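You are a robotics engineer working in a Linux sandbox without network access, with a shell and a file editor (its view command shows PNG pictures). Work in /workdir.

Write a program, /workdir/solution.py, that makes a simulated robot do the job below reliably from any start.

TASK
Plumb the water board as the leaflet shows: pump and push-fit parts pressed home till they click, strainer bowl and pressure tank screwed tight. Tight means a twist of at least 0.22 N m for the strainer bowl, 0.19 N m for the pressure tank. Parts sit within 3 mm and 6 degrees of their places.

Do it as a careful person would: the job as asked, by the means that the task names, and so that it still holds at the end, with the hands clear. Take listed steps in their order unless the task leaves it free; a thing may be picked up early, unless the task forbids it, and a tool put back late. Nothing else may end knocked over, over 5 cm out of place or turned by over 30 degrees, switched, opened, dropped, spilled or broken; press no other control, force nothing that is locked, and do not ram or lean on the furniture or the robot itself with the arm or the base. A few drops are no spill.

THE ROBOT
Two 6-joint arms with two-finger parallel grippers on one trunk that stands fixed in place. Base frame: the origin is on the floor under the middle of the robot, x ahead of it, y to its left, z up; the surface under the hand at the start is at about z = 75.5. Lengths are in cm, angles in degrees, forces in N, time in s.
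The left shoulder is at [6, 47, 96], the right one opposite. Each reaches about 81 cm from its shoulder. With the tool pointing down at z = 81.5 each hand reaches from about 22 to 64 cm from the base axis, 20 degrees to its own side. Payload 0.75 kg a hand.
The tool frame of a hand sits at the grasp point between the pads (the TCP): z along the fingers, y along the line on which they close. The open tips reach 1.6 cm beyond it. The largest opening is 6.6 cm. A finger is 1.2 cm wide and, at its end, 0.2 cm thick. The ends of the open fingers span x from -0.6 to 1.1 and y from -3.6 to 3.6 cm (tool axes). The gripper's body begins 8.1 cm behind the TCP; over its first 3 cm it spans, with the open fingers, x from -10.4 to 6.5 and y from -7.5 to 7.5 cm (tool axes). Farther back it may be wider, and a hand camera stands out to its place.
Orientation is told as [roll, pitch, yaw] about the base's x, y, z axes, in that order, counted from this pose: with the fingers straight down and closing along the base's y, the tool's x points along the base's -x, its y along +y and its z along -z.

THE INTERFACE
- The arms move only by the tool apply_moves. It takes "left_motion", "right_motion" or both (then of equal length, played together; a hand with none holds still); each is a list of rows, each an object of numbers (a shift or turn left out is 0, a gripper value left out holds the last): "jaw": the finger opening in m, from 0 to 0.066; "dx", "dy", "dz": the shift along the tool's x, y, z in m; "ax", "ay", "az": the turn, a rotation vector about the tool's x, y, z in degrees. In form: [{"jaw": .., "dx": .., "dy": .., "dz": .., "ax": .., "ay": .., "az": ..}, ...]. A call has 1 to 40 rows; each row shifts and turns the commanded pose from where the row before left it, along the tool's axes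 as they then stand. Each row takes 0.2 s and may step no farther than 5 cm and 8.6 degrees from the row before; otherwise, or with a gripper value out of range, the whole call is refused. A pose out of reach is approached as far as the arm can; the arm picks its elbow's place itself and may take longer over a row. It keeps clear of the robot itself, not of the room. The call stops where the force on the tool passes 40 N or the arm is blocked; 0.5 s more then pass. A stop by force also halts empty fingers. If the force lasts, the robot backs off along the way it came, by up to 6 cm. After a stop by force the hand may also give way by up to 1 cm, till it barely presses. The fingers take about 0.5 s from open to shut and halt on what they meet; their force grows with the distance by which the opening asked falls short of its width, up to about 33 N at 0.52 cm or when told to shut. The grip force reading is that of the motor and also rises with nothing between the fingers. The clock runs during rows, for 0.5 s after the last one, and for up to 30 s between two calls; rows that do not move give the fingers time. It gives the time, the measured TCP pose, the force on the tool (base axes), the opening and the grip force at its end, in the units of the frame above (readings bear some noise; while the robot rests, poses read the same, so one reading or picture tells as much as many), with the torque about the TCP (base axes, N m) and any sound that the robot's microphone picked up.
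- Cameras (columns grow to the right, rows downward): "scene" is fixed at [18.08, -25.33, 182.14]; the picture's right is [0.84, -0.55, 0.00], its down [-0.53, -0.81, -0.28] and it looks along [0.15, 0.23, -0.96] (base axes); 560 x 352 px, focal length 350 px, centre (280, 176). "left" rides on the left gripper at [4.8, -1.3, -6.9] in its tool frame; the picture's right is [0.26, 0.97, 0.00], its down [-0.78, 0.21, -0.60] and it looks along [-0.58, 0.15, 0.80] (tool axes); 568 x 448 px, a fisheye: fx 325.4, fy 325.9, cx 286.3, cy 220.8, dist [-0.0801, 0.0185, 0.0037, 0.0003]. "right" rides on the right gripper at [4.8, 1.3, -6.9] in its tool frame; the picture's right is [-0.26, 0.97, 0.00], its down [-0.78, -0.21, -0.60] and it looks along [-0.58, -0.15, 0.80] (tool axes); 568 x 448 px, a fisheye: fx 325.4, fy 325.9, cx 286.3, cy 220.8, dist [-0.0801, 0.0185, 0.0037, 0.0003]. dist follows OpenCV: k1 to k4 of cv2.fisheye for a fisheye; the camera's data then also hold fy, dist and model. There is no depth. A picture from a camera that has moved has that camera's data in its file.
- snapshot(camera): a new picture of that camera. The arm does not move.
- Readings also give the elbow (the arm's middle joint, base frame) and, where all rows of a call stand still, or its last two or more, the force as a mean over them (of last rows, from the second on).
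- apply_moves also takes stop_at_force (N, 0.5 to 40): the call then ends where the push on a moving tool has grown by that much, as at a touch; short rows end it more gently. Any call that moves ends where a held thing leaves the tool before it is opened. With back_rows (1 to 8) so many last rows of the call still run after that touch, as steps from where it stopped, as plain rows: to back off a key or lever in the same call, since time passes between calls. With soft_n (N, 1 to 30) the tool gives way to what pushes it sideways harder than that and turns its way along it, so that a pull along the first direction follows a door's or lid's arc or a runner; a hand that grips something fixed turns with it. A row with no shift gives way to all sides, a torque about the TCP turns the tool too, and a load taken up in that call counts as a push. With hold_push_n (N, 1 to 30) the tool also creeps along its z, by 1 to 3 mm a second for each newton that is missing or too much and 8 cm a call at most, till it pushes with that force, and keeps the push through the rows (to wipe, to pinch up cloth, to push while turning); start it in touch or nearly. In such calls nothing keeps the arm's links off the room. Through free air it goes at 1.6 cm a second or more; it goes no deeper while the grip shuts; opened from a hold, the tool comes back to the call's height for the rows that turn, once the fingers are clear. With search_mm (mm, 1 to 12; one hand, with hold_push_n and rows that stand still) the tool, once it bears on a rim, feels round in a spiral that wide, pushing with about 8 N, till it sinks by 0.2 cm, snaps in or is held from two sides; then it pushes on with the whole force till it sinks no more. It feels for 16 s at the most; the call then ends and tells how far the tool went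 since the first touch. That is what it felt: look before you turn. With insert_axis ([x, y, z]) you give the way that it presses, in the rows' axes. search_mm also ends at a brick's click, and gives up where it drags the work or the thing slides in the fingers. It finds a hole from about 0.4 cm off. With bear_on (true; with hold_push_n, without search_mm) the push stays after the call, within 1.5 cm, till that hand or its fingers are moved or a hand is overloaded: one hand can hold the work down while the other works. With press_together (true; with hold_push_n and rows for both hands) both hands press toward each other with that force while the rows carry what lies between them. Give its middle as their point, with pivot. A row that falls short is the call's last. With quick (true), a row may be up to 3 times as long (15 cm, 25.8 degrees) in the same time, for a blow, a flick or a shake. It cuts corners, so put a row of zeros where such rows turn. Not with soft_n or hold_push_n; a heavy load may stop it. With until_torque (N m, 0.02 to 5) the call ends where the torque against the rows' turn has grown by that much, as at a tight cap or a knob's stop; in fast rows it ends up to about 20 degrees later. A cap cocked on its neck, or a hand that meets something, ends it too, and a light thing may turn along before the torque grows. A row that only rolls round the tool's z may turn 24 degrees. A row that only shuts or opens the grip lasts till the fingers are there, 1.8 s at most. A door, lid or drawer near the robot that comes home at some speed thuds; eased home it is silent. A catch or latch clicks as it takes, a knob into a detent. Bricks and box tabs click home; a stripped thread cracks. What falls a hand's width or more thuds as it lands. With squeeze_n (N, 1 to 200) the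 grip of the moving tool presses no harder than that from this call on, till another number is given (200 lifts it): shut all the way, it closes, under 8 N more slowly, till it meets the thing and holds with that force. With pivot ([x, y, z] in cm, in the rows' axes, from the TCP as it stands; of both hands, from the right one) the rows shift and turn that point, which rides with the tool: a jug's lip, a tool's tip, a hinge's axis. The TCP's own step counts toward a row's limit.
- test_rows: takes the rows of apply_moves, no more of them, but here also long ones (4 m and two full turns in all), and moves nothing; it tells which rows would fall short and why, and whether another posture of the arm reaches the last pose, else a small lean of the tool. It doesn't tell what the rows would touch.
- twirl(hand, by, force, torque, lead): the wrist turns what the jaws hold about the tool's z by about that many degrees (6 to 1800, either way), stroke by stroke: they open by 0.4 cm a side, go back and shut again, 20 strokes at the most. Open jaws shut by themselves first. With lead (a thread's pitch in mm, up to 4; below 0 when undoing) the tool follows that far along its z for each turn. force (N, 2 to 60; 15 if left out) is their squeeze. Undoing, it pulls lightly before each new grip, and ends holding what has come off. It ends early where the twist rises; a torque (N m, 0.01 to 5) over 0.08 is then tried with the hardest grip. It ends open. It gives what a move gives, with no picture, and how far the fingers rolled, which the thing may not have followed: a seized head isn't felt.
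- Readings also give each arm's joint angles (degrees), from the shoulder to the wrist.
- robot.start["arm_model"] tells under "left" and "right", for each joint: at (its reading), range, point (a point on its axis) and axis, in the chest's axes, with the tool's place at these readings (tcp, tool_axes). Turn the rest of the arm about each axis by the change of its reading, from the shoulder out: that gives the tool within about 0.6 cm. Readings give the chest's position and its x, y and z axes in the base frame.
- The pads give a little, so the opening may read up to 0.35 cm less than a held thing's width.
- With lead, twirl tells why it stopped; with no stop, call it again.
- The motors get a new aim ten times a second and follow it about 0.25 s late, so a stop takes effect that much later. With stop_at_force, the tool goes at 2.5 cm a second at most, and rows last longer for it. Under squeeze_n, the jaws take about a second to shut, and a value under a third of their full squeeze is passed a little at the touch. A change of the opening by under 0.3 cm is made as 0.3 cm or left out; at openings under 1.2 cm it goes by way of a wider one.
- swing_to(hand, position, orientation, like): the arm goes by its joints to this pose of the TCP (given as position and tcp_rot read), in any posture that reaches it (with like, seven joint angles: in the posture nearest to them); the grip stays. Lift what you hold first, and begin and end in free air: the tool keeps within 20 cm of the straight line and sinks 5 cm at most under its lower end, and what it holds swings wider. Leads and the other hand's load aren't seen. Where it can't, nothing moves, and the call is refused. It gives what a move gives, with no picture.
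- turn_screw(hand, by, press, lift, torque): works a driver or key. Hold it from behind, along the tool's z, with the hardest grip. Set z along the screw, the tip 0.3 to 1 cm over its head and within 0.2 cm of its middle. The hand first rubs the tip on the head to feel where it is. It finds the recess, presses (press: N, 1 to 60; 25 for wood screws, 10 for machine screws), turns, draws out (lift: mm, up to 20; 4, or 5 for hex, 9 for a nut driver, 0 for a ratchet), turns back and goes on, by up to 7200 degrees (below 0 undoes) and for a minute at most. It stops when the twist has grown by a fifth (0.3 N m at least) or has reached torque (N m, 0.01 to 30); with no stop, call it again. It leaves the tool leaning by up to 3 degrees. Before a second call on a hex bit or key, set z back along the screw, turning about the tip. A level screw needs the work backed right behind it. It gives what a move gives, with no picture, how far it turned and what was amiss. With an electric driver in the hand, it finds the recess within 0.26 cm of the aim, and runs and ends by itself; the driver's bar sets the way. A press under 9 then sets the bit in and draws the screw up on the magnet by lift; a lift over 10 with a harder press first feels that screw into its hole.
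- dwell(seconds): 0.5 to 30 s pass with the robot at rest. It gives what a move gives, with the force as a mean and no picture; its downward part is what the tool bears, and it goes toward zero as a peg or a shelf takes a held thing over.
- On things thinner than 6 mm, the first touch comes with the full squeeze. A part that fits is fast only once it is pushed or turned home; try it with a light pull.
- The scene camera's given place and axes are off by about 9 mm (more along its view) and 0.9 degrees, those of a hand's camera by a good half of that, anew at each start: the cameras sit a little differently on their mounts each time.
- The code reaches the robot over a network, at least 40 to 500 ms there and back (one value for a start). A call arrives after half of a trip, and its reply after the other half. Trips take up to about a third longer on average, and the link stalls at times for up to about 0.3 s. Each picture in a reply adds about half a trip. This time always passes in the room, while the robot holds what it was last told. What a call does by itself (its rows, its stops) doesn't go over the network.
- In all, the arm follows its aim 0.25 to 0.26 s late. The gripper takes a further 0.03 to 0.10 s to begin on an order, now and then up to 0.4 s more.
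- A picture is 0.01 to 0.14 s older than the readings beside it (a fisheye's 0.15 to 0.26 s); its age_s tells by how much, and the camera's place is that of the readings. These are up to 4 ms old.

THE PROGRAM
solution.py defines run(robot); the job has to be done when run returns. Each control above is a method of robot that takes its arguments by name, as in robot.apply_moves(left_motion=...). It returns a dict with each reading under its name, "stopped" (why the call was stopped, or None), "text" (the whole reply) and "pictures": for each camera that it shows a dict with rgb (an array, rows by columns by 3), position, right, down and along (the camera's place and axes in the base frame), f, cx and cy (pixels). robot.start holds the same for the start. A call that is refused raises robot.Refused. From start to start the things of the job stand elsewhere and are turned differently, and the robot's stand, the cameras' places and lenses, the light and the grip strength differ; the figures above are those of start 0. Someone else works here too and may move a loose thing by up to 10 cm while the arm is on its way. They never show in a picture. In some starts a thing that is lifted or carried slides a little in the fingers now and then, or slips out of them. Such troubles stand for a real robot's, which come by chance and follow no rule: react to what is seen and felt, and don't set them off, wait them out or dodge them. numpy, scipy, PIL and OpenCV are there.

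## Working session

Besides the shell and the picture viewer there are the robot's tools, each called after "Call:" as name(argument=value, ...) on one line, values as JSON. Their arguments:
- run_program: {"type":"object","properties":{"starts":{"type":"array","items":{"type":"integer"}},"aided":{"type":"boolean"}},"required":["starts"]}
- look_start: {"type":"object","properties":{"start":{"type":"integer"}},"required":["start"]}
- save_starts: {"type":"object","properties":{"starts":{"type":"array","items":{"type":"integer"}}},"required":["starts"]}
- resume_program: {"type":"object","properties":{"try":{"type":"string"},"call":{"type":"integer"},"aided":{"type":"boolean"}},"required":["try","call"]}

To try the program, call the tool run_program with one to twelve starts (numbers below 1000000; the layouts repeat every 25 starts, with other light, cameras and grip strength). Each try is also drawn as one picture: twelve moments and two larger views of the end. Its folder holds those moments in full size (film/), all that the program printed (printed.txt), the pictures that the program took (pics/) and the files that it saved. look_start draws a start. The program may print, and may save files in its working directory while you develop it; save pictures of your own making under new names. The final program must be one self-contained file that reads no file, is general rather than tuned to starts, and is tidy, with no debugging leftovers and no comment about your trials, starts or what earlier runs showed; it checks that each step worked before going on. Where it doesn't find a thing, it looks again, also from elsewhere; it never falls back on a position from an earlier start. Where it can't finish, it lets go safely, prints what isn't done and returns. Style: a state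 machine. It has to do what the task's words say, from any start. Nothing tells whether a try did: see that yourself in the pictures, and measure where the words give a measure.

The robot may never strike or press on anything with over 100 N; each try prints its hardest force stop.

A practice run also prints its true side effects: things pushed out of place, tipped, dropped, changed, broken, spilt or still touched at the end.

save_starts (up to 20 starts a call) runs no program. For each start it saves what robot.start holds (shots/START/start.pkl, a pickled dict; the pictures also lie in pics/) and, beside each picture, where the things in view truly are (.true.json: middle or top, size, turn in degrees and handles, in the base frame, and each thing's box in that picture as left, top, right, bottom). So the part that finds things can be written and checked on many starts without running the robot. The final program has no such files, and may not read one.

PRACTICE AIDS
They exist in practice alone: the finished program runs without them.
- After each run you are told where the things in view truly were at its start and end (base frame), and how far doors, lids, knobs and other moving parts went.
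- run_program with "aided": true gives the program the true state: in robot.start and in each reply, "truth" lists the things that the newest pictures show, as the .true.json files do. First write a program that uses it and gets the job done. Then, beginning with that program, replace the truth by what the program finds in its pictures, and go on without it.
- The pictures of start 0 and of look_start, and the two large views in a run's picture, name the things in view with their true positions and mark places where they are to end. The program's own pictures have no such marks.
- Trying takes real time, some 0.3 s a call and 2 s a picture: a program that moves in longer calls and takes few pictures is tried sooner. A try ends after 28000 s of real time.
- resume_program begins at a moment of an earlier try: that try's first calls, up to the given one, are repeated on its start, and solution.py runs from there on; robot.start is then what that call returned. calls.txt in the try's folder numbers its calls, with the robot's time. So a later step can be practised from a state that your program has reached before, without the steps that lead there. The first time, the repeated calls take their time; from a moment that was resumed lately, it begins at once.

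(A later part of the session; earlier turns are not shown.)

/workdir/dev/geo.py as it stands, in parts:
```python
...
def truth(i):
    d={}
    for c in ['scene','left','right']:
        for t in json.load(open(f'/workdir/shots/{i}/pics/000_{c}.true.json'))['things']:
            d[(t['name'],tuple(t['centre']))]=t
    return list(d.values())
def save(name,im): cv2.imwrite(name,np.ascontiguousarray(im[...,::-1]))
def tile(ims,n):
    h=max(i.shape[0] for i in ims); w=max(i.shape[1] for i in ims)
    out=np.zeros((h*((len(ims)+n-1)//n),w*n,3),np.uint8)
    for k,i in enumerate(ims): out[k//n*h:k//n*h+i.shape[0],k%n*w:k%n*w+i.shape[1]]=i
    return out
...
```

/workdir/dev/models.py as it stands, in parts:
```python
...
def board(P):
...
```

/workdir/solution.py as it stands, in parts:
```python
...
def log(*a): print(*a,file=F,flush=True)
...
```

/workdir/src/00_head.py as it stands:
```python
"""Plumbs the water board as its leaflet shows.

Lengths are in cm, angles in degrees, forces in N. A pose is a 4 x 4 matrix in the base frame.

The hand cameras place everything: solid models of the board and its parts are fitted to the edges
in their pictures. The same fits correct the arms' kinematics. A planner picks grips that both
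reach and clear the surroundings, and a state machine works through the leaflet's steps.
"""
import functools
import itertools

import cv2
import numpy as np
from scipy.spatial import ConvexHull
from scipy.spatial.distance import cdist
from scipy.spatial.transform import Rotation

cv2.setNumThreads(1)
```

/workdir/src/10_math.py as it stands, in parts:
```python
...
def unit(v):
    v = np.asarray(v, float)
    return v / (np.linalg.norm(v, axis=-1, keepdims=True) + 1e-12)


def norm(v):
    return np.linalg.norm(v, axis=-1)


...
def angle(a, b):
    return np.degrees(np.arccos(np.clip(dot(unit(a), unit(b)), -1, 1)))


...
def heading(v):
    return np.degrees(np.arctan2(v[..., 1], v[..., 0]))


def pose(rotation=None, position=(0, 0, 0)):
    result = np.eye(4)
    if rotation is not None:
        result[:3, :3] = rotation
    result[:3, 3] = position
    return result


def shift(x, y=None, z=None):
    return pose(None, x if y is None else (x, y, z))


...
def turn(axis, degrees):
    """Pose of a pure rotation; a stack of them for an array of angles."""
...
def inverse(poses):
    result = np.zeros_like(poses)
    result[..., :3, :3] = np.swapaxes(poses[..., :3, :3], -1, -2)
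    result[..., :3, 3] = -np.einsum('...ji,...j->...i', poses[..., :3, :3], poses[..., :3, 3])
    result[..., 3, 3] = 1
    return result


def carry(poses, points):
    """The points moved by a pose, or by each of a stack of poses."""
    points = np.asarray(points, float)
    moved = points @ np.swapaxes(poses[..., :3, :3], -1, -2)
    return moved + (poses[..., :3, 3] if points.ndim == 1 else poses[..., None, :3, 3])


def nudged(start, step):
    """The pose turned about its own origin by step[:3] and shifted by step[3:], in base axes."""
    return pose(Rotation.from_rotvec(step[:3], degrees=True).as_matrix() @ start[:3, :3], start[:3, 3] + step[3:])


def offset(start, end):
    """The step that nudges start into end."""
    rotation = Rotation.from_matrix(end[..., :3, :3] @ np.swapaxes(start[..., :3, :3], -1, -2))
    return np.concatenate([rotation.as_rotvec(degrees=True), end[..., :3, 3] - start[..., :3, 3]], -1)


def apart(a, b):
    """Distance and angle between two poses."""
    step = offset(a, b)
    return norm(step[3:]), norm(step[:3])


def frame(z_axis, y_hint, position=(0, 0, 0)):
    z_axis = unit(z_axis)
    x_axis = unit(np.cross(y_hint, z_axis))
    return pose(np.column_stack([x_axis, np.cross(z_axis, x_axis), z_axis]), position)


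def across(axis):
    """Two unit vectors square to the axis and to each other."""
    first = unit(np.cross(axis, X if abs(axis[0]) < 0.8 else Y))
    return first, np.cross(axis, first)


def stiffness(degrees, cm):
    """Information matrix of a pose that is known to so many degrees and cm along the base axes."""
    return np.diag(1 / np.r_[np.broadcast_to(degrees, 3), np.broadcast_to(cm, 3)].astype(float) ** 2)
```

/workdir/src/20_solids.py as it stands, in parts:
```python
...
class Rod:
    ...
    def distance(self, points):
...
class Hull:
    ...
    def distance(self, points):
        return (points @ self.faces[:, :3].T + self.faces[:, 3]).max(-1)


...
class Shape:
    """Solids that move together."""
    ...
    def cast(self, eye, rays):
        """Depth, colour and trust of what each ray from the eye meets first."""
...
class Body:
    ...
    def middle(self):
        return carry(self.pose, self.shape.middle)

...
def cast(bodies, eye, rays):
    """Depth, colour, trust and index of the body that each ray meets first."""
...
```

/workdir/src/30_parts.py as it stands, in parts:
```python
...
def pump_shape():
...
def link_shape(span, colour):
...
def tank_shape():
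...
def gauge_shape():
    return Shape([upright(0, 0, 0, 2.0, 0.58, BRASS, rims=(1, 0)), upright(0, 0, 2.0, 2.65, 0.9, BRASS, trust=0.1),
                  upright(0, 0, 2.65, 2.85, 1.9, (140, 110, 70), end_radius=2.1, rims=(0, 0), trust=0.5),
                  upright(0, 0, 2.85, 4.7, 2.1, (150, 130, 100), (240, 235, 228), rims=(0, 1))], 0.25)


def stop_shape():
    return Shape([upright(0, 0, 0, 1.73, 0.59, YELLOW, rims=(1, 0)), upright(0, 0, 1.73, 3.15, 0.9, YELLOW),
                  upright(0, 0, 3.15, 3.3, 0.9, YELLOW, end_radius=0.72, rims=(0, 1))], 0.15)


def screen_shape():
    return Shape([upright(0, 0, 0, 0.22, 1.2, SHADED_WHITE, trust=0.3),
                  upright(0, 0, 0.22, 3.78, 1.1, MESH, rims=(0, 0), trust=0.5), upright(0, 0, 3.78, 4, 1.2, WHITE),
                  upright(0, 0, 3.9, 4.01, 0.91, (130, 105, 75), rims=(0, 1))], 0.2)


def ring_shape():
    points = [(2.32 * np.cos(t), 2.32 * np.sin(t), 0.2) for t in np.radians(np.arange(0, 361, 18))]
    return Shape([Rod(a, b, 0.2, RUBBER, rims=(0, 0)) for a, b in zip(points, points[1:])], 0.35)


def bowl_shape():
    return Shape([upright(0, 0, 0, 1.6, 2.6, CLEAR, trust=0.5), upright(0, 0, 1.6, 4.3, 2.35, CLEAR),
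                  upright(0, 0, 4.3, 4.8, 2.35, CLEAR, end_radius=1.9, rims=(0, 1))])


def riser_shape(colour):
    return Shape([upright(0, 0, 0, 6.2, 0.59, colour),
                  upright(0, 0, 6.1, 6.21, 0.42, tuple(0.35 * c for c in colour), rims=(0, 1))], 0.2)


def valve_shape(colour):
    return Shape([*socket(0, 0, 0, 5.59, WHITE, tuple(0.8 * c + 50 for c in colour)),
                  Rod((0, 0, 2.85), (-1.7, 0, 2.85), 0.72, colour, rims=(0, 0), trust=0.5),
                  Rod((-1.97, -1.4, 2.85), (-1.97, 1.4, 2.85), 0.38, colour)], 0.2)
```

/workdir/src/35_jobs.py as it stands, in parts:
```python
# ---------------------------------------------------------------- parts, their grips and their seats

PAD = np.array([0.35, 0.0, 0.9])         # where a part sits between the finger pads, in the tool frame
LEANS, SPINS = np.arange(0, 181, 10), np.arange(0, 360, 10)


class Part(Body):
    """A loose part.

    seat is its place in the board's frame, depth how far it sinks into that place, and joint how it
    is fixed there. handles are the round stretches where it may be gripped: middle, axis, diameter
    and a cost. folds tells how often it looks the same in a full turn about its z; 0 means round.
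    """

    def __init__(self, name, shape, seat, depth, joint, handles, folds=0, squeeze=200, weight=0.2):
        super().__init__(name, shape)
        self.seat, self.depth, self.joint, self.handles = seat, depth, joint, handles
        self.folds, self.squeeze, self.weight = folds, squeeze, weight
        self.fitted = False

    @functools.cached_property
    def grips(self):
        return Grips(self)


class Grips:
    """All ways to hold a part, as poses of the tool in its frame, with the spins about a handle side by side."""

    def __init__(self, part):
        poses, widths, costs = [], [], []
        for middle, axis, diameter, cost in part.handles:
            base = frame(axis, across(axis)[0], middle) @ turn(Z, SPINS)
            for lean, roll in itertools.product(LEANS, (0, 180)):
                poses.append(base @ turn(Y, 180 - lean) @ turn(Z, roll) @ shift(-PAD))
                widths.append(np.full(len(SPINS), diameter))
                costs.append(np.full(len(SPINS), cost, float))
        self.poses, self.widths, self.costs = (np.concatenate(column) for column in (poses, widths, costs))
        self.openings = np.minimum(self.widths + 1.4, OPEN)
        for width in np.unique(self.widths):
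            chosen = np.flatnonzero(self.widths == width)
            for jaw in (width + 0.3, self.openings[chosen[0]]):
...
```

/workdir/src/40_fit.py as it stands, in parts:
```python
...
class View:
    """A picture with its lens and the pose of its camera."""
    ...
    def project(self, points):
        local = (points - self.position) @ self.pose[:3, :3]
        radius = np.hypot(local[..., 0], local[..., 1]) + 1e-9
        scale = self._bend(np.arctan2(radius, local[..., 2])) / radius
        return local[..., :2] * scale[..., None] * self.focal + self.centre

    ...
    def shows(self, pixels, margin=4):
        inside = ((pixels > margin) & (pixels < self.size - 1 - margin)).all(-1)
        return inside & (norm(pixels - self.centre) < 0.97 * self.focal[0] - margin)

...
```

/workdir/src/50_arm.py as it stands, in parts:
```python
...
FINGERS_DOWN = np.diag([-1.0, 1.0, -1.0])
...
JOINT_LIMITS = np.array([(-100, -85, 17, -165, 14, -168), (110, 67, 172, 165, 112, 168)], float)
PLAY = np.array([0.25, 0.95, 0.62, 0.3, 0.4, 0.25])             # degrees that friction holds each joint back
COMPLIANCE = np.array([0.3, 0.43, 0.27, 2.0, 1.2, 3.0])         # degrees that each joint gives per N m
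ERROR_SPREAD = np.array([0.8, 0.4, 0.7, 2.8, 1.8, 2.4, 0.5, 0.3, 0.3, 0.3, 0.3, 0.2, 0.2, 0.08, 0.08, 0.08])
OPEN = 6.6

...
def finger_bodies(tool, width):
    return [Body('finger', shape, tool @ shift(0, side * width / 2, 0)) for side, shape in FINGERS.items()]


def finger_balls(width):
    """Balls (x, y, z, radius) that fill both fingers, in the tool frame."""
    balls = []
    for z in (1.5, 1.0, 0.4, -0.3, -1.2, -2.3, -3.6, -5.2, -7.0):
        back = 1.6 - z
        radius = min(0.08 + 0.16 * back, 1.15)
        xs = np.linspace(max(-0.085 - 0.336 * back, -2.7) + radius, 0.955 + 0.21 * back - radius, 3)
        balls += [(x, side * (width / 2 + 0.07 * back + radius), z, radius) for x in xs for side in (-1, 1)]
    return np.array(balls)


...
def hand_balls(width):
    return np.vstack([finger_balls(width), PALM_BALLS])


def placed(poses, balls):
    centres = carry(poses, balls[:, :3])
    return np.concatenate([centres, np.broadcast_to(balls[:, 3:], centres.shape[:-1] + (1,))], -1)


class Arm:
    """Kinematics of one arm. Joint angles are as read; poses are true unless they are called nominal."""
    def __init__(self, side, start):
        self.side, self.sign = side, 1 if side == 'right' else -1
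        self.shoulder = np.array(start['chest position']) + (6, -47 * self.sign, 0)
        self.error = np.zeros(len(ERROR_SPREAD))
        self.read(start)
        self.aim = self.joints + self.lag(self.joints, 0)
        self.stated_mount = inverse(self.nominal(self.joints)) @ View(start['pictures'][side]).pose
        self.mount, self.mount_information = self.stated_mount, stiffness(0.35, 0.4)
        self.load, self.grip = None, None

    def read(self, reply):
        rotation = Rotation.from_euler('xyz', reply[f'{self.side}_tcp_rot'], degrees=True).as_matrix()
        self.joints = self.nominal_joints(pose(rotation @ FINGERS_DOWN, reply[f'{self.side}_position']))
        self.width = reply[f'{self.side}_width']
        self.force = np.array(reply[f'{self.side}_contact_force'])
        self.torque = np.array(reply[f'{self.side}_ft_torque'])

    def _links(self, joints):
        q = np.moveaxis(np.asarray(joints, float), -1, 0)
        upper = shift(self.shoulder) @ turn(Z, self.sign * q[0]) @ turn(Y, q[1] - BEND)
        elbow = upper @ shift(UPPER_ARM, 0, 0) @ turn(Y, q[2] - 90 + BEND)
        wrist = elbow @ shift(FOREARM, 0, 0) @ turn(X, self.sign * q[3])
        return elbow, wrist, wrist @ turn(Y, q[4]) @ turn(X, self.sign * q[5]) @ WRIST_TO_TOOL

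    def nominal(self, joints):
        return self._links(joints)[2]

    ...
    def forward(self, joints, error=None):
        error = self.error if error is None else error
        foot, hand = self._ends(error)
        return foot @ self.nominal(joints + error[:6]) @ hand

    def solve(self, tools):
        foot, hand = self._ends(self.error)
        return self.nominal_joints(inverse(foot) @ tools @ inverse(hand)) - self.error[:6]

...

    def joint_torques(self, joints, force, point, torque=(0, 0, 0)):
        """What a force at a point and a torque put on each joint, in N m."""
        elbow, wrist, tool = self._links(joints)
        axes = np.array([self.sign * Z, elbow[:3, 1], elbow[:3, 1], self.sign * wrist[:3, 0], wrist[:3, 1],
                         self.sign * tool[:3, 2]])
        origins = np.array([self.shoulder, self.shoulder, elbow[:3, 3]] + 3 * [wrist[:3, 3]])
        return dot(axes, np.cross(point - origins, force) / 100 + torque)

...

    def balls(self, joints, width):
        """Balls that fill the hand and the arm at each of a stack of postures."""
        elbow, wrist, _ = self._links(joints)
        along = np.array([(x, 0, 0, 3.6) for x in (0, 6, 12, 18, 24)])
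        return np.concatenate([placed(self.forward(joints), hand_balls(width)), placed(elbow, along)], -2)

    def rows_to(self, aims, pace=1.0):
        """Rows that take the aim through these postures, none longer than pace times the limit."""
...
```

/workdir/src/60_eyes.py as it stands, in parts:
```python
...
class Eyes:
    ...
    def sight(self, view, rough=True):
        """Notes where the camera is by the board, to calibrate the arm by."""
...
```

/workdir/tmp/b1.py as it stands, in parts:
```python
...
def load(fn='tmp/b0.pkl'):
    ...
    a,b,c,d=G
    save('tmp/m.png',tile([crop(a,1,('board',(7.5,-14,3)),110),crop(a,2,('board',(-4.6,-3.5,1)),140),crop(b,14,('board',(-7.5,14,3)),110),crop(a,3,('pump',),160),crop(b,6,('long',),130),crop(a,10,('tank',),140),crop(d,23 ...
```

```bash
cd /workdir; cat > tmp/lay.py <<'EOF'
import sys; sys.path.insert(0,'dev')
from geo import *
ab={'water pump':'P','long link pipe':'L','short link pipe':'S','pressure tank':'T','pressure gauge':'G','blanking stop':'B','strainer screen':'N','sealing ring':'R','leaflet':'F'}
for i in range(25):
    T=truth(i)+(truth(i+25) if i<15 else []); d={}
    for t in T:
        k=ab.get(t['name']) or ('H' if t['name']=='parts board' and t['size'][1]<20 else None)
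        if k: d.setdefault(k,t)
    print(i,' '.join('%s(%.0f,%.0f%s)'%(k,*d[k]['centre'][:2],(',%d'%d[k]['yaw'] if k in'PHF' or d[k]['tilt']>3 else '')+('_%d'%d[k]['tilt'] if d[k]['tilt']>3 else '')) for k in 'RFHPLSTGBN' if k in d))
EOF
python3 tmp/lay.py
```

```text
0 R(38,33) P(32,-33,-70) L(49,-37) S(58,-32) T(65,-24,-35_90) G(39,47) B(53,48,56_90) N(46,22)
1 R(45,32) P(41,-40,-79) L(60,-36) S(61,-23) T(37,-25,93_90) G(76,28) B(72,41,19_90) N(62,48)
2 R(50,27) P(41,-39,177) L(57,-35) S(71,-12,162_90) T(67,-39) G(51,40) B(36,7,-165_90) N(36,21)
3 R(43,18) P(35,-50,-98) L(32,-33,-97_90) S(58,-43) T(62,-37,-49_98) G(31,-4) B(50,29,7_90) N(66,7)
4 R(42,32) P(37,-30,-87) L(66,-16,-113_90) S(71,-29,1_90) T(58,-36) G(46,46) B(64,18,59_90) N(64,4)
5 R(43,19) P(35,-50,-85) L(32,-27,83_90) S(67,-48) T(70,-32,-5_90) G(68,35) B(34,4,124_90) N(64,12)
6 R(44,44) P(33,-21,96) L(50,-24) S(57,-13) T(59,-29) G(60,25) B(29,23,-123_90) N(28,59)
7 R(48,46) P(40,-27,-88) L(55,-23) S(69,-13) T(75,-21,147_90) G(76,34) B(33,46,-67_90) N(56,33)
8 R(40,33) P(35,-35,85) L(48,-32) S(57,-26) T(72,-29,38_90) G(67,26) B(51,47,67_90) N(65,12)
9 R(43,33) P(34,-36,-79) L(66,-19,-117_90) S(53,-22) T(75,-31,-146_90) G(45,21) B(46,44,-124_90) N(31,15)
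10 R(44,41) P(35,-32,-77) L(38,-13) S(66,-32,-38_4) T(64,-14,-43_96) G(66,27) B(32,28,-18_90) N(77,32)
11 R(48,33) P(40,-31,93) L(67,-17) S(73,-33,-2_90) T(64,-36) G(37,14) B(71,47,140_90) N(36,21)
12 R(43,34) H(50,-32,-90) P(31,-33,-88) L(44,-32) S(60,-12,167_90) T(56,-28,-153_90) G(30,8) B(57,21,111_90) N(54,51)
13 R(43,38) P(34,-27,125) L(52,-34) S(63,-11) T(72,-33,7_90) G(42,52) B(71,37,67_90) N(31,17)
14 R(42,36) P(35,-34,146) L(53,-31) S(68,10,171_90) T(72,-33,-7_90) G(32,26) B(72,32,-119_90) N(32,18)
15 R(44,33) P(36,-36,-83) L(50,-39) S(67,-19,-115_90) T(71,-39,-7_90) G(66,15) B(76,42,165_90) N(30,-14)
16 R(49,38) P(39,-32,-83) L(68,-12,93_90) S(60,-32) T(72,-40,-29_90) G(32,12) B(37,24,11_90) N(33,38)
17 R(45,32) P(41,-37,-94) L(40,-22,-31_90) S(71,-16,9_90) T(78,-34,15_90) G(51,45) B(37,14,-69_90) N(69,13)
18 R(42,18) P(36,-44,-83) L(48,-48) S(69,-43,32_90) T(73,-26,175_90) G(42,33) B(71,17,68_90) N(60,30)
19 R(44,37) P(42,-32,95) L(54,-30) S(58,-16) T(75,-32,-60_96) G(29,13) B(29,29,-43_90) N(58,55)
20 R(43,38) P(37,-28,-68) L(52,-33) S(66,-11,152_90) T(72,-35,1_90) G(61,50) B(31,16,-16_90) N(41,54)
21 R(41,18) P(36,-48,-90) L(51,-52) S(59,-46) T(71,-36,151_90) G(68,7) B(61,32,49_90) N(71,-19)
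22 R(43,38) P(35,-32,174) L(36,-17,-28_90) S(65,-15,26_90) T(67,-30,-5_90) G(39,54) B(63,16,-39_90) N(64,22)
23 R(48,33) H(58,-34,-87) P(38,-33,90) L(52,-34) S(69,-18,147_90) T(63,-38) G(41,50) B(57,22,-141_90) N(49,45)
24 R(44,17) P(35,-51,-77) L(29,-26,-81_90) S(68,-43) T(68,-23,36_90) G(63,-7,27_90) B(40,33,-69_90) N(54,33)
```

```bash
cd /workdir; python3 - <<'EOF'
import re
p='src/50_arm.py'; s=open(p).read()
s=s.replace("PLAY = np.array([0.25, 0.95, 0.62, 0.3, 0.4, 0.25])             #","PLAY = np.array([0.16, 1.0, 0.44, 0.12, 0.25, 0.17])            #")
s=s.replace("COMPLIANCE = np.array([0.3, 0.43, 0.27, 2.0, 1.2, 3.0])         #","COMPLIANCE = np.array([0.35, 0.4, 0.25, 1.5, 0.7, 2.5])         #")
s=s.replace('''        self.read(start)
        self.aim = self.joints + self.lag(self.joints, 0)
''','''        self.load, self.grip = None, None
        self.read(start)
        self.aim, self.slip = self.joints + self.lag(self.joints, 0), np.zeros(6)
''').replace('''stiffness(0.35, 0.4)
        self.load, self.grip = None, None
''','''stiffness(0.35, 0.4)
''')
s=s.replace('''        self.force = np.array(reply[f'{self.side}_contact_force'])
        self.torque = np.array(reply[f'{self.side}_ft_torque'])
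''','''        self.force = np.array(reply[f'{self.side}_contact_force'])
        self.torque = np.array(reply[f'{self.side}_ft_torque'])
        self.follow()

    def follow(self):
        """Keeps the load with the hand."""
        if self.load:
            self.load.pose = self.tool @ inverse(self.grip)
''')
a=s.index('    def joint_torques'); b=s.index('    def balls(')
s=s[:a]+'''    def jacobian(self, joints, point):
        """The turn of the hand (degrees) and the shift of a point on it for a degree at each joint."""
        elbow, wrist, tool = self._links(joints)
        axes = np.array([self.sign * Z, elbow[:3, 1], elbow[:3, 1], self.sign * wrist[:3, 0], wrist[:3, 1],
                         self.sign * tool[:3, 2]])
        origins = np.array([self.shoulder, self.shoulder, elbow[:3, 3]] + 3 * [wrist[:3, 3]])
        return np.c_[axes, np.radians(np.cross(axes, point - origins))].T

    def give(self, joints, force, point, torque=(0, 0, 0)):
        """How far the aim must lie beyond the joints for the hand to exert this force and torque."""
        return COMPLIANCE * (np.r_[torque, np.degrees(force) / 100] @ self.jacobian(joints, point))

    def lag(self, joints, slip):
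        """How far the aim lies beyond the joints at rest. slip is the way that each joint last slid."""
        tool = self.nominal(joints)
        sag = np.array([0, -0.012 * norm(tool[:2, 3] - self.shoulder[:2]), -0.3, 0, -0.08, 0])
        return sag + PLAY * slip + self.give(joints, (self.load.weight if self.load else 0) * Z, tool[:3, 3])

'''+s[b:]
s=s.replace('''def finger_balls(width):''','''PALM = Shape([box((-2.6, 2.6), (-7.5, 7.5), (-12, -8), BLACK, trust=-1), box((2.6, 6.5), (-3, 3), (-12, -6.9), BLACK, trust=-1),
              Rod((0, 0, -9), (0, 0, -23), 3.6, BLACK, trust=-1)])


def finger_balls(width):''')
open(p,'w').write(s)
EOF
cat > src/55_rig.py <<'EOF'
# ---------------------------------------------------------------- moving among things

HOME = np.array([10, -25, 115, 0, 70, 0], float)


class Trouble(Exception):
    """A step can't go on as planned."""


def ball_gaps(balls, others):
    """The smallest gap between each set of balls and one other set."""
    gaps = cdist(balls[..., :3].reshape(-1, 3), others[:, :3]) - others[:, 3]
    return (gaps.min(1).reshape(balls.shape[:-1]) - balls[..., 3]).min(-1)


class Rig:
    """Both arms, the things around them, and the moves that keep clear of those."""

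    def __init__(self, robot):
        self.robot = robot
        self.left, self.right = self.arms = [Arm(side, robot.start) for side in ('left', 'right')]
        self.bodies = []
        self.heard = ''

    def other(self, arm):
        return self.right if arm is self.left else self.left

    # -- clearance

    def gaps(self, balls, skip=(), within=3.0):
        """The smallest gap between each set of balls and the table or the things on it."""
        flat = balls.reshape(-1, 4)
        gaps = np.minimum(flat[:, 2] - flat[:, 3] - TABLE, within)
        for body in self.bodies:
            if body.pose is not None and body not in skip:
                near = np.flatnonzero(norm(flat[:, :3] - body.middle) - flat[:, 3] < body.shape.reach + gaps)
                if len(near):
                    gaps[near] = body.distance(flat[near, :3], gaps[near] + flat[near, 3]) - flat[near, 3]
        return gaps.reshape(balls.shape[:-1]).min(-1)

    def clearance(self, arm, postures, width, skip=()):
        """The gap between an arm with its load and everything else, at each of a stack of postures."""
        balls, other = arm.balls(postures, width), self.other(arm)
        if arm.load:
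            marks = np.c_[carry(inverse(arm.grip), arm.load.shape.marks), np.zeros(len(arm.load.shape.marks))]
            balls = np.concatenate([balls, placed(arm.forward(postures), marks)], -2)
        gaps = self.gaps(balls, [arm.load, *skip])
        return gaps if other in skip else np.minimum(gaps, ball_gaps(balls, other.balls(other.joints, other.width)))

    # -- calls

    def play(self, arm, rows, **options):
        """Plays the rows; raises Trouble if the robot stops short."""
        for first in range(0, len(rows), 40):
            reply = self.robot.apply_moves(**{f'{arm.side}_motion': rows[first:first + 40]}, **options)
            self.heard += reply.get('sound') or ''
            for each in self.arms:
                each.read(reply)
            if reply['stopped']:
                arm.aim, arm.slip = arm.joints + arm.lag(arm.joints, 0), np.zeros(6)
                raise Trouble(f"the {arm.side} arm {reply['stopped']}")

    def move(self, arm, postures, pace=1.0, jaw=None):
        """Moves through the postures in free air, leading each joint by what its friction holds back."""
        aims, here, slip = [], arm.joints, arm.slip
        for posture in postures:
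            way = np.where(np.abs(posture - here) > 0.05, np.sign(posture - here), slip)
            if pace < 0.5 and (way != slip).any():
                aims.append(here + arm.lag(here, 0.8 * way))
            aims.append(posture + arm.lag(posture, way))
            before, here, slip = here, posture, way
        rows = arm.rows_to(aims, pace)
        if jaw is not None:
            rows[0]['jaw'] = jaw / 100
        self.play(arm, rows + [{}])
        arm.slip = slip
        arm.aim = np.where(np.abs(here - before) > 1, arm.joints + arm.lag(arm.joints, slip), arm.aim)

    def line(self, arm, goal, pace=0.2, jaw=None):
        """Moves the tool straight to the goal."""
        start, step = arm.tool, offset(arm.tool, goal)
        count = int(np.ceil(max(norm(step[3:]) / 2.5, norm(step[:3]) / 8, 0.1)))
        postures = arm.solve(np.array([nudged(start, step * (k + 1) / count) for k in range(count)]))
        if arm.slack(postures).min() < -4:
            raise Trouble('a straight move is out of reach')
        self.move(arm, postures, pace, jaw)

    def nudge(self, arm, goal, point, axis):
        """One small step that brings a point of the hand to where the goal has it.

        The shoulder and the elbow are slow to reverse, so they keep their way where a slight tilt
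        or a slight miss along the axis allows it.
        """
        at = carry(arm.tool, point)
        miss = np.r_[offset(arm.tool, goal)[:3], carry(goal, point) - at]
        weights = np.zeros((6, 6))
        weights[:3, :3], weights[3:, 3:] = np.eye(3) / 0.6, np.eye(3) / 0.03 - np.outer(axis, axis) * (1 / 0.03 - 1 / 0.12)
        matrix, options = weights @ arm.jacobian(arm.joints, at), []
        for held in ([], [1], [2], [1, 2]):
            step, free = np.zeros(6), [j for j in range(6) if j not in held]
            step[free] = np.linalg.lstsq(np.vstack([matrix[:, free], np.eye(len(free)) / 3]),
                                         np.r_[weights @ miss, np.zeros(len(free))], rcond=None)[0]
            options.append((norm(matrix @ step - weights @ miss) ** 2 + 5 * (step * arm.slip < 0)[1:3].sum(), step))
        step = min(options, key=lambda option: option[0])[1]
        way = np.where(np.abs(step) > 0.02, np.sign(step), arm.slip)
        before, lead = arm.joints, arm.aim + 0.8 * PLAY * (way - arm.slip)
        self.play(arm, arm.rows_to([lead, lead + step], 0.06))
        slid = (arm.joints - before) * way > np.maximum(0.5 * np.abs(step), 0.03)
        arm.slip = np.where(slid, way, arm.slip + 0.8 * (way - arm.slip))

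    def settle(self, arm, goal, point=PAD, axis=Z, within=0.04, tries=5):
        """Nudges the hand till the point is at its goal, above all across the axis."""
        for _ in range(tries):
            miss = carry(goal, point) - carry(arm.tool, point)
            if norm(np.cross(miss, axis)) < within and abs(miss @ axis) < 0.15 and apart(arm.tool, goal)[1] < 1.2:
                return
            self.nudge(arm, goal, point, axis)

    def grip(self, arm, jaw, squeeze=200):
        self.play(arm, [{'jaw': jaw / 100}, {}], squeeze_n=squeeze)

    # -- routes

    def travel(self, arm, goal, jaw=None):
        """Goes to the posture by a clear route, after the other arm has made way if need be."""
        width, other = max(arm.width, jaw or 0), self.other(arm)
        ends = arm.joints + np.linspace(0.2, 1, 9)[:, None] * (goal - arm.joints)
        if not other.load and ball_gaps(arm.balls(ends, width), other.balls(other.joints, other.width)).min() < 2:
            self.park(other)
        self.move(arm, self.route(arm, goal, width), 0.8 if arm.load else 1.0, jaw)

    def route(self, arm, goal, width):
        ends = np.array([arm.joints, goal])
        tips = arm.forward(ends)[:, :3, 3]
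        room = self.clearance(arm, ends, width)

        @functools.cache
        def clear(first, last):
            first, last = np.array(first), np.array(last)
            count = int(np.ceil(np.abs(last - first) @ (1.2, 1.2, 0.9, 0.3, 0.4, 0.2) / 2)) + 1
            postures = first + np.linspace(0, 1, count + 1)[:, None] * (last - first)
            away = norm(arm.forward(postures)[:, None, :3, 3] - tips)
            wanted = np.minimum((np.minimum(room, 1.5) - 0.15 + 0.15 * away).min(1), 2.5)
            return (self.clearance(arm, postures, width) >= wanted).all()

        def detours():
            yield []
            lifts = np.array([(0, -1, 0, 0, 0.5, 0), (0, -1.5, 1, 0, 0.3, 0)])
            for first, last in sorted(itertools.product((0, 4, 8, 14, 22, 32), repeat=2), key=sum)[1:]:
                for lift in lifts:
                    yield [end + size * lift for end, size in zip(ends, (first, last)) if size]
            random = np.random.default_rng(0)
            for _ in range(40):
                near = ends + random.normal(size=(2, 6)) * (6, 4, 6, 5, 5, 5) + random.uniform(0, 15, (2, 1)) * lifts[1]
                yield [near[0], ends.mean(0) + random.normal(size=6) * 15 + 35 * lifts[1], near[1]]

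        for detour in detours():
            path = [tuple(ends[0]), *(tuple(np.clip(q, *JOINT_LIMITS)) for q in detour), tuple(goal)]
            if all(clear(first, last) for first, last in zip(path, path[1:])):
                return np.array(path[1:])
        raise Trouble(f'no clear route for the {arm.side} arm')

    def park(self, arm):
        """Draws the arm up and out of the other's way."""
        if np.abs(arm.joints - HOME)[:3].max() > 5:
            self.move(arm, self.route(arm, HOME, arm.width))
EOF
cat > src/65_plan.py <<'EOF'
# ---------------------------------------------------------------- choosing grips and viewpoints

APPROACH, HOVER = 6.5, 3.0               # free way before a grip, and over a seat's mouth
SIGHT = unit((-0.3, 0, 0.95))            # a line of sight that the fingers leave free, in the tool frame
LOOKS = np.array([turn(Z, h) @ turn(Y, -tilt) @ pose(FINGERS_DOWN) @ turn(Z, roll)
                  for tilt in (0, 15, 30, 45, 58) for h in (range(-90, 91, 18) if tilt else [0])
                  for roll in (0, 45, -45, 90, -90, 180)])
MEETING = np.array([36.0, 0.0, 100.0])
TUMBLES = np.array([pose(r, MEETING) for r in Rotation.random(600, random_state=0).as_matrix()])


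def awkwardness(joints):
    """A cost for postures near a joint's limit or with a twisted wrist; infinite out of reach."""
    slack = Arm.slack(joints)
    cost = 10 / np.maximum(slack, 1) + np.abs(joints[..., 3]) / 90 + np.abs(joints[..., 5]) / 200
    return np.where(slack > 1.5, cost, np.inf)


def tightness(gaps):
    """A cost for passing close by something; infinite for touching it."""
    return np.where(gaps > 0.03, 1.5 / (np.maximum(gaps, 0) + 0.25), np.inf)


def strokes(costs):
    """How many spins in a row can be reached when turning clockwise from each spin."""
    reachable, counts = np.isfinite(costs), np.zeros(costs.shape)
    going = reachable.copy()
    for k in range(1, len(SPINS)):
        going &= np.roll(reachable, k, -1)
        counts += going
    return counts


class Planner:
    """Finds ways to hold and to see things that are in reach and keep clear."""

    def __init__(self, rig, board):
        self.rig, self.board = rig, board

    def efforts(self, arm, tools, widths, moves, skip):
        """The cost of working at each tool pose, with the hand also passing through the moves from it."""
        joints = arm.solve(tools)
        costs, gaps = awkwardness(joints), np.full(len(tools), 3.0)
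        stages = [joints] + [arm.solve(moved) for moved in moves]
        for stage in stages[1:]:
            costs[(arm.slack(stage) < -1) | (np.abs(stage - joints).max(-1) > 50)] = np.inf
        for stage in stages:
            for width in np.unique(widths):
                chosen = np.flatnonzero(np.isfinite(costs) & (widths == width) & (gaps > 0))
                if len(chosen):
                    gaps[chosen] = np.minimum(gaps[chosen], self.rig.gaps(arm.balls(stage[chosen], width), skip))
        return costs + tightness(gaps)

    def pick_costs(self, arm, part):
        grips = part.grips
        costs, valid = grips.costs.copy(), np.isfinite(grips.costs)
        tools = part.pose @ grips.poses[valid]
        moves = [tools @ shift(0, 0, -APPROACH / 2), tools @ shift(0, 0, -APPROACH), shift(0, 0, HOVER + 1) @ tools]
        costs[valid] += self.efforts(arm, tools, grips.openings[valid], moves, [part]) + angle(tools[:, :3, 2], -Z) / 60
        return costs

    def fixing_costs(self, arm, part, grips, widths):
        """The cost of fixing the part with each grip, at each of the spins that its seat allows."""
        spins = np.arange(part.folds) * 360 / part.folds if part.folds else SPINS
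        seats = self.board.pose @ part.seat @ turn(Z, spins)
        tools = (seats @ grips[:, None]).reshape(-1, 4, 4)
        moves = [tools @ shift(0, 0, -APPROACH / 2), shift(0, 0, part.depth + HOVER) @ tools]
        widths = np.minimum(np.repeat(widths, len(seats)) + 0.8, OPEN)
        costs = self.efforts(arm, tools, widths, moves, [part]).reshape(len(grips), len(seats))
        if part.joint == 'screw':
            counts = strokes(costs)
            costs = np.where(counts >= 3, costs + 30 / (counts + 1), np.inf)
        return costs + (angle(grips[:, :3, 2], -Z)[:, None] / 35) ** 2, seats

    def seat_costs(self, arm, part):
        """The cost of fixing the part, for all its grips."""
        grips, stride = part.grips, 1 if part.folds else len(SPINS)
        costs = grips.costs[::stride] + grips.loose[::stride]
        valid = np.isfinite(costs)
        costs[valid] += self.fixing_costs(arm, part, grips.poses[::stride][valid], grips.widths[::stride][valid])[0].min(1)
        return np.repeat(costs, stride)

    def seat_for(self, arm):
        """The best way for the load to sit as it is held now, or None."""
        part = arm.load
        costs, seats = self.fixing_costs(arm, part, arm.grip[None], [arm.width])
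        return seats[costs.argmin()] if np.isfinite(costs.min()) and np.isfinite(part.grips.nearest(arm.grip)) else None

    def pick_for(self, part):
        """The arm and the grip to pick the part up with, minding what has to follow."""
        picks = {arm: self.pick_costs(arm, part) for arm in self.rig.arms}
        seats = {arm: self.seat_costs(arm, part) for arm in self.rig.arms}
        options = []
        for arm, costs in picks.items():
            options.append(((costs + seats[arm]).min(), arm, (costs + seats[arm]).argmin()))
        for relay in (False, True):
            if min(option[0] for option in options) > 20 + 15 * relay:
                for arm, costs in picks.items():
                    for index in cheapest(costs, 10):
                        passing = self.passing(arm, part, part.grips.poses[index], part.grips.widths[index], seats, relay)
                        options.append((costs[index] + passing[0], arm, index))
        cost, arm, index = min(options, key=lambda option: option[0])
        if not np.isfinite(cost):
            raise Trouble(f'no grip on the {part.name} is in reach')
        return arm, index

    def passing(self, giver, part, grip, width, seats, relay):
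        """Cost, taker's grip and the part's pose of the best handover. A relay is handed back afterwards."""
        taker, grips = self.rig.other(giver), part.grips
        costs = seats[taker] + 8
        if relay:
            costs = np.full(len(costs), np.inf)
            for index in cheapest(seats[giver], 3):
                costs = np.minimum(costs, grips.costs + grips.beside(grips.poses[index], grips.widths[index])
                                   + seats[giver][index] + 16)
        costs = costs + grips.beside(grip, width, np.isfinite(costs))
        giving, options = awkwardness(giver.solve(TUMBLES @ grip)), [(np.inf, None, None)]
        places, giving = TUMBLES[np.isfinite(giving)], giving[np.isfinite(giving)]
        for index in cheapest(costs, 25):
            tools = places @ grips.poses[index]
            taking = awkwardness(taker.solve(tools)) + awkwardness(taker.solve(tools @ shift(0, 0, -APPROACH)))
            options.append((costs[index] + (giving + taking).min(), index, places[(giving + taking).argmin()]))
        return min(options, key=lambda option: option[0])

    def viewpoint(self, arm, target, distances, merit, skip=()):
        """A posture whose camera has a free view of the target. merit gives a cost for lines of sight."""
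        other = self.rig.other(arm)
        looks = turn(Z, heading(target - arm.shoulder)) @ LOOKS
        tools = np.concatenate([shift(target) @ looks @ shift(-arm.mount[:3, 3] - d * SIGHT) for d in distances])
        joints = arm.solve(tools)
        sights = target - carry(tools, arm.mount[:3, 3])
        costs = awkwardness(joints) + np.abs(joints - arm.joints).max(1) / 150 + merit(sights)
        for chosen in np.array_split(cheapest(costs, 240), 6):
            if len(chosen):
                lines = target - unit(sights[chosen])[:, None] * np.linspace(3, norm(sights[chosen]) - 3, 10).T[..., None]
                lines = np.concatenate([lines, np.zeros(lines.shape[:2] + (1,))], -1)
                free = np.minimum(self.rig.gaps(lines, skip), ball_gaps(lines, other.balls(other.joints, other.width)))
                room = self.rig.clearance(arm, joints[chosen], OPEN)
                total = costs[chosen] + tightness(free) + tightness(room - 2.2) / 2
                if np.isfinite(total.min()):
                    return joints[chosen[total.argmin()]]
        raise Trouble(f'no free view for the {arm.side} camera')


def cheapest(costs, count):
    """Indices of the lowest finite costs."""
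    order = np.argsort(costs)[:count]
    return order[np.isfinite(costs[order])]
EOF
python3 - <<'EOF'
p='/workdir/src/35_jobs.py'; s=open(p).read()
a=s.index('class Part(Body)')
s='''# ---------------------------------------------------------------- parts, their grips and their seats

PAD = np.array([0.4, 0.0, 0.9])          # the middle of the finger pads, in the tool frame
LEANS, SPINS = np.arange(0, 181, 10), np.arange(0, 360, 10)

# A round stretch of a part where it may be gripped. bite is how far the fingertips pass its middle.
# passing marks one that serves only to hand the part over.
Handle = collections.namedtuple('Handle', 'middle axis diameter bite cost passing', defaults=(0.7, 0, False))


class Part(Body):
    """A loose part.

    seat is its place in the board's frame, depth how far it sinks into that place, and joint how it
    is fixed there. folds tells how often it looks the same in a full turn about its z; 0 means round.
    """

    def __init__(self, name, shape, seat, depth, joint, handles, folds=0, squeeze=200, weight=0.2):
        super().__init__(name, shape)
        self.seat, self.depth, self.joint, self.handles = seat, depth, joint, handles
        self.folds, self.squeeze, self.weight = folds, squeeze, weight
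        self.fitted = False

    @functools.cached_property
    def grips(self):
        return Grips(self)


class Grips:
    """All ways to hold a part, as poses of the tool in its frame, with the spins about a handle side by side."""

    def __init__(self, part):
        self.poses = np.concatenate([
            frame(h.axis, across(h.axis)[0], h.middle) @ turn(Z, SPINS) @ turn(Y, 180 - lean) @ turn(Z, roll)
            @ shift(-PAD[0], 0, h.bite - FINGERTIP) for h in part.handles for lean in LEANS for roll in (0, 180)])
        self.widths, self.costs, self.loose = np.repeat(
            [(h.diameter, h.cost, np.inf if h.passing else 0) for h in part.handles], len(self.poses) // len(part.handles), 0).T
        self.openings = np.minimum(self.widths + 1.4, OPEN)
        stride = 1 if part.folds else len(SPINS)
        for width, opening in set(zip(self.widths, self.openings)):
            chosen = np.flatnonzero(self.widths == width)
            for jaw, back in ((width + 0.3, 0), (opening, 0), (opening, 1.5), (opening, 3)):
                balls = placed(self.poses[chosen[::stride]] @ shift(0, 0, -back), hand_balls(jaw))
                gaps = part.shape.distance(balls[..., :3].reshape(-1, 3), 4.0).reshape(balls.shape[:2]) - balls[..., 3]
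                self.costs[chosen[np.repeat(gaps.min(1), stride) < 0]] = np.inf

    def nearest(self, grip):
        """The cost of working with the listed grip that is most like this one."""
        unlike = norm(carry(self.poses, PAD) - carry(grip, PAD)) + angle(self.poses[:, :3, 2], grip[:3, 2]) / 30
        return self.loose[np.where(np.isfinite(self.costs), unlike, np.inf).argmin()]

    def beside(self, grip, width, wanted=True):
        """The cost of each grip for a second hand, while a first one holds the part with this grip."""
        costs, first = np.full(len(self.costs), np.inf), placed(grip, np.vstack([hand_balls(width), finger_balls(width + 1)]))
        for second in np.unique(self.widths):
            chosen = np.flatnonzero(np.isfinite(self.costs) & (self.widths == second) & wanted
                                    & (angle(self.poses[:, :3, 2], grip[:3, 2]) > 45))
            for part in np.array_split(chosen, len(chosen) // 100 + 1):
                balls = placed(self.poses[part], np.vstack([hand_balls(second), finger_balls(second + 1.4)]))
                costs[part] = tightness(ball_gaps(balls, first) - 0.15) * 2
        return costs


def make_parts():
    """The parts in the leaflet's order."""
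    def port(name, z):
        return shift(MANIFOLD_X, PORTS[name], z)

    def link(name, span, colour, seat):
        handles = [Handle((0, 0, 4.05), Y, 1.16, 0.9)]
        handles += [Handle((0, k * span / 2, z), Z, diameter, cost=1, passing=True)
                    for k in (-1, 1) for z, diameter in ((3.4, 2.06), (0.7, 1.16))]
        return Part(name, link_shape(span, colour), seat, 1.7, 'push', handles, folds=2)

    stem = PORT_TOP - 1.72
    parts = [
        Part('pump', pump_shape(), shift(*CRADLE, 0), 0.8, 'push',
             [Handle((0, 0.2, 3.68), Y, 4.88, 1.2), Handle((0, -4.5, 3.68), Y, 4.88, 1.2, 8, True)], folds=1, weight=3),
        Part('screen', screen_shape(), shift(*STRAINER, 2.6), 0.9, 'set',
             [Handle((0, 0, 3.2), Z, 2.3), Handle((0, 0, 0.8), Z, 2.3, cost=1, passing=True)], squeeze=8),
        Part('ring', ring_shape(), shift(*STRAINER, 2.22), 1.3, 'set', [Handle((0, 0, 0.2), Z, 5.0, 0.5)], squeeze=2),
        Part('bowl', bowl_shape(), shift(*STRAINER, 2.5), 1.0, 'screw', [Handle((0, 0, 3.2), Z, 4.7, 1.0)]),
        link('short link', 7.5, BLACK, shift(MANIFOLD_X - 3.75, PORTS['link'], stem) @ turn(Z, 90)),
        link('long link', 9.0, PAINTS['blue'], shift(OUTLET[0], OUTLET[1] - 4.5, stem)),
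        Part('tank', tank_shape(), port('tank', 3.03), 1.05, 'screw',
             [Handle((0, 0, z), Z, 5.58, 1.2, cost) for z, cost in ((9.3, 0.5), (7.0, 0), (4.5, 1))], weight=1.5),
        Part('stop', stop_shape(), port('stop', stem), 1.7, 'push',
             [Handle((0, 0, 2.65), Z, 1.8, 0.55), Handle((0, 0, 0.7), Z, 1.18, 0.5, 1, True)]),
        Part('gauge', gauge_shape(), port('gauge', stem), 1.7, 'push',
             [Handle((0, 0, 3.8), Z, 4.2, 0.8), Handle((0, 0, 0.8), Z, 1.16, cost=1, passing=True)], weight=0.6)]
    parts += [Part(f'{colour} riser', riser_shape(PAINTS[colour]), port(colour, stem), 1.7, 'push',
                   [Handle((0, 0, 4.6), Z, 1.18, 0.9), Handle((0, 0, 3.4), Z, 1.18, 0.9, 0.5),
                    Handle((0, 0, 1.4), Z, 1.18, 0.9, 0.5, True)])
              for colour in ('green', 'red', 'blue')]
    parts += [Part(f'{colour} valve', valve_shape(PAINTS[colour]), port(colour, stem + 4.5), 1.7, 'push',
                   [Handle((0, 0, 4.5), Z, 2.16, 0.8), Handle((0, 0, 1.1), Z, 2.16, cost=1, passing=True)], folds=1)
              for colour in ('green', 'red', 'blue')]
    return parts
'''
open(p,'w').write(s)
p='/workdir/src/00_head.py'; s=open(p).read(); s=s.replace('import functools','import collections\nimport functools'); open(p,'w').write(s)
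p='/workdir/src/50_arm.py'; s=open(p).read(); s=s.replace('OPEN = 6.6','OPEN, FINGERTIP = 6.6, 1.6'); open(p,'w').write(s)
EOF
cat > dev/tru.py <<'EOF'
from S import *
def poses_from(T):
    """name -> list of candidate poses"""
    out={}; ris=[]
    for t in T:
        n=t['name']; c=np.array(t['centre']); yw=t['yaw']; h=t['size'][2]/2
        up=lambda dy=90:shift(c)@turn(Z,yw+dy)@shift(0,0,-h)
        def any_(dy=90):
            if t['tilt']<3: return [up(dy)]
            return [shift(c)@turn(Z,yw+a)@turn(Y,t['tilt'])@shift(0,0,-h) for a in(90,0,180,270)]
        if n=='parts board': out['rack' if t['size'][1]>20 else 'holder']=[shift(c[0],c[1],76.2)@turn(Z,yw+90)]
        elif 'pump' in n: out['pump']=[up()@shift(0,-.45,0)]
        elif 'link' in n: k=n.split()[0]; out[k+' link']=any_(90 if k=='long' else 0)
        elif 'valve' in n: out[n.split('-')[0]+' valve']=[up()@shift(.75,0,0)]
        elif 'riser' in n: ris.append(up())
        elif n=='leaflet': out[n]=[shift(c[0],c[1],74)@turn(Z,yw+90)@shift(-9.65,0,0)]
        else: out[n.split()[-1]]=any_()
    if 'rack' in out:
        for p in ris:
            y=carry(inverse(out['rack'][0]),p[:3,3])[1]
            if abs(y)<7: out[('blue','green','red')[int(round(y/5.2))+1]+' riser']=[p]
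    return out
EOF
python3 - <<'EOF'
import sys; sys.path.insert(0,'/workdir/dev')
import pickle
from geo import *
for s in (0,4,11,24):
    L=pickle.load(open(f'/workdir/runs/006_start{s}/log.pkl','rb')); d={}
    for l in L:
        for t in l['truth']:
            if t['name']=='leaflet': d=t
    print(d)
EOF
```

```text
{}
{'name': 'leaflet', 'centre': [81.8, 5.6, 87.3], 'size': [42.0, 19.3, 26.5], 'yaw': -88.0, 'tilt': 0, 'foot_top_z': [74.0, 100.5]}
{}
{'name': 'leaflet', 'centre': [82.8, -20.6, 87.3], 'size': [42.0, 19.3, 26.5], 'yaw': -89.0, 'tilt': 0, 'foot_top_z': [74.0, 100.5]}
```

```bash
cd /workdir; cat > tmp/sv.py <<'EOF'
import sys; sys.path.insert(0,'dev')
from S import *
SURVEY=[(47,4,10,0,0),(37,14,0,0,-50),(50,22,30,45,60),(37,44,0,0,40),(55,46,5,0,-20),(71,34,20,0,0),(69,12,30,-25,-45)]
st=start(0); ims=[]; tot=0
xs,ys=np.meshgrid(np.arange(90,20,-.25),np.arange(70,-70,-.25),indexing='ij'); P=np.stack([xs,ys,0*xs+76],-1).reshape(-1,3)
for side in('left','right'):
  a=Arm(side,st); v=View(st['pictures'][side])
  for x,y,tilt,h,roll in SURVEY:
    t=np.array([x,-a.sign*y,76.]); T=shift(t)@turn(Z,heading(t-a.shoulder)+a.sign*h)@turn(Y,-tilt)@pose(FINGERS_DOWN)@turn(Z,a.sign*roll)@shift(-a.mount[:3,3]-28*SIGHT)
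    q=a.solve(T); v.pose=T@a.mount; H=finger_bodies(T,6.6)
    d=cast(H,v.position,unit(P-v.position))[0]; ok=v.shows(v.project(P),15)&np.isinf(d)&(norm(P-v.position)<45)
    print(side,T[:3,3],q,a.slack(q).round(1)); tot=tot+ok
    if side=='right': ims.append(np.repeat(ok.reshape(xs.shape)[...,None],3,2).astype(np.uint8)*200)
im=np.repeat(np.minimum(tot.reshape(xs.shape)*50,255)[...,None],3,2).astype(np.uint8); ims.append(im)
for im in ims: cv2.rectangle(im,((70-62)*4,(90-80)*4),((70+55)*4,(90-28)*4),(255,0,0),1)
save('tmp/m.png',cv2.resize(tile(ims,2),None,fx=.7,fy=.7))
EOF
python3 tmp/sv.py
```

```text
left [43.06  9.98 94.84] [44.88 27.95 71.97  0.28 70.08 -1.57] 39.0
left [38.7  17.49 95.78] [ 42.08  17.76  85.69   0.    76.54 -54.72] 35.5
left [44.26 33.31 91.66] [  6.5    8.45 113.39  36.05  52.03 -29.23] 38.0
left [33.26 42.98 95.78] [  8.4  -12.12 123.29  -0.    68.83  42.87] 43.2
left [50.33 48.55 95.44] [ -2.13  15.29  90.19   0.31  69.52 -23.39] 42.5
left [61.24 37.25 93.33] [ 9.83 29.71 73.74  0.61 56.56 -1.73] 37.3
left [57.92 16.29 92.28] [ 35.57  35.91  67.96 -19.49  51.58  -4.63] 31.1
right [43.22 -9.97 94.86] [44.76 28.18 71.56  0.3  70.26 -1.69] 38.8
right [ 38.79 -17.37  95.77] [ 42.11  18.05  85.27   0.    76.68 -54.69] 35.3
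right [ 44.39 -33.38  91.64] [  6.37   8.68 113.12  36.04  52.12 -29.32] 38.1
right [ 33.29 -43.13  95.77] [  8.08 -12.1  123.28  -0.    68.82  42.55] 43.2
right [ 50.47 -48.61  95.45] [ -2.2   15.55  89.8    0.31  69.66 -23.47] 42.3
right [ 61.37 -37.34  93.36] [ 9.71 29.91 73.32  0.66 56.77 -1.87] 37.1
right [ 58.06 -16.28  92.36] [ 35.5   36.13  67.43 -19.37  51.85  -4.85] 30.9
```

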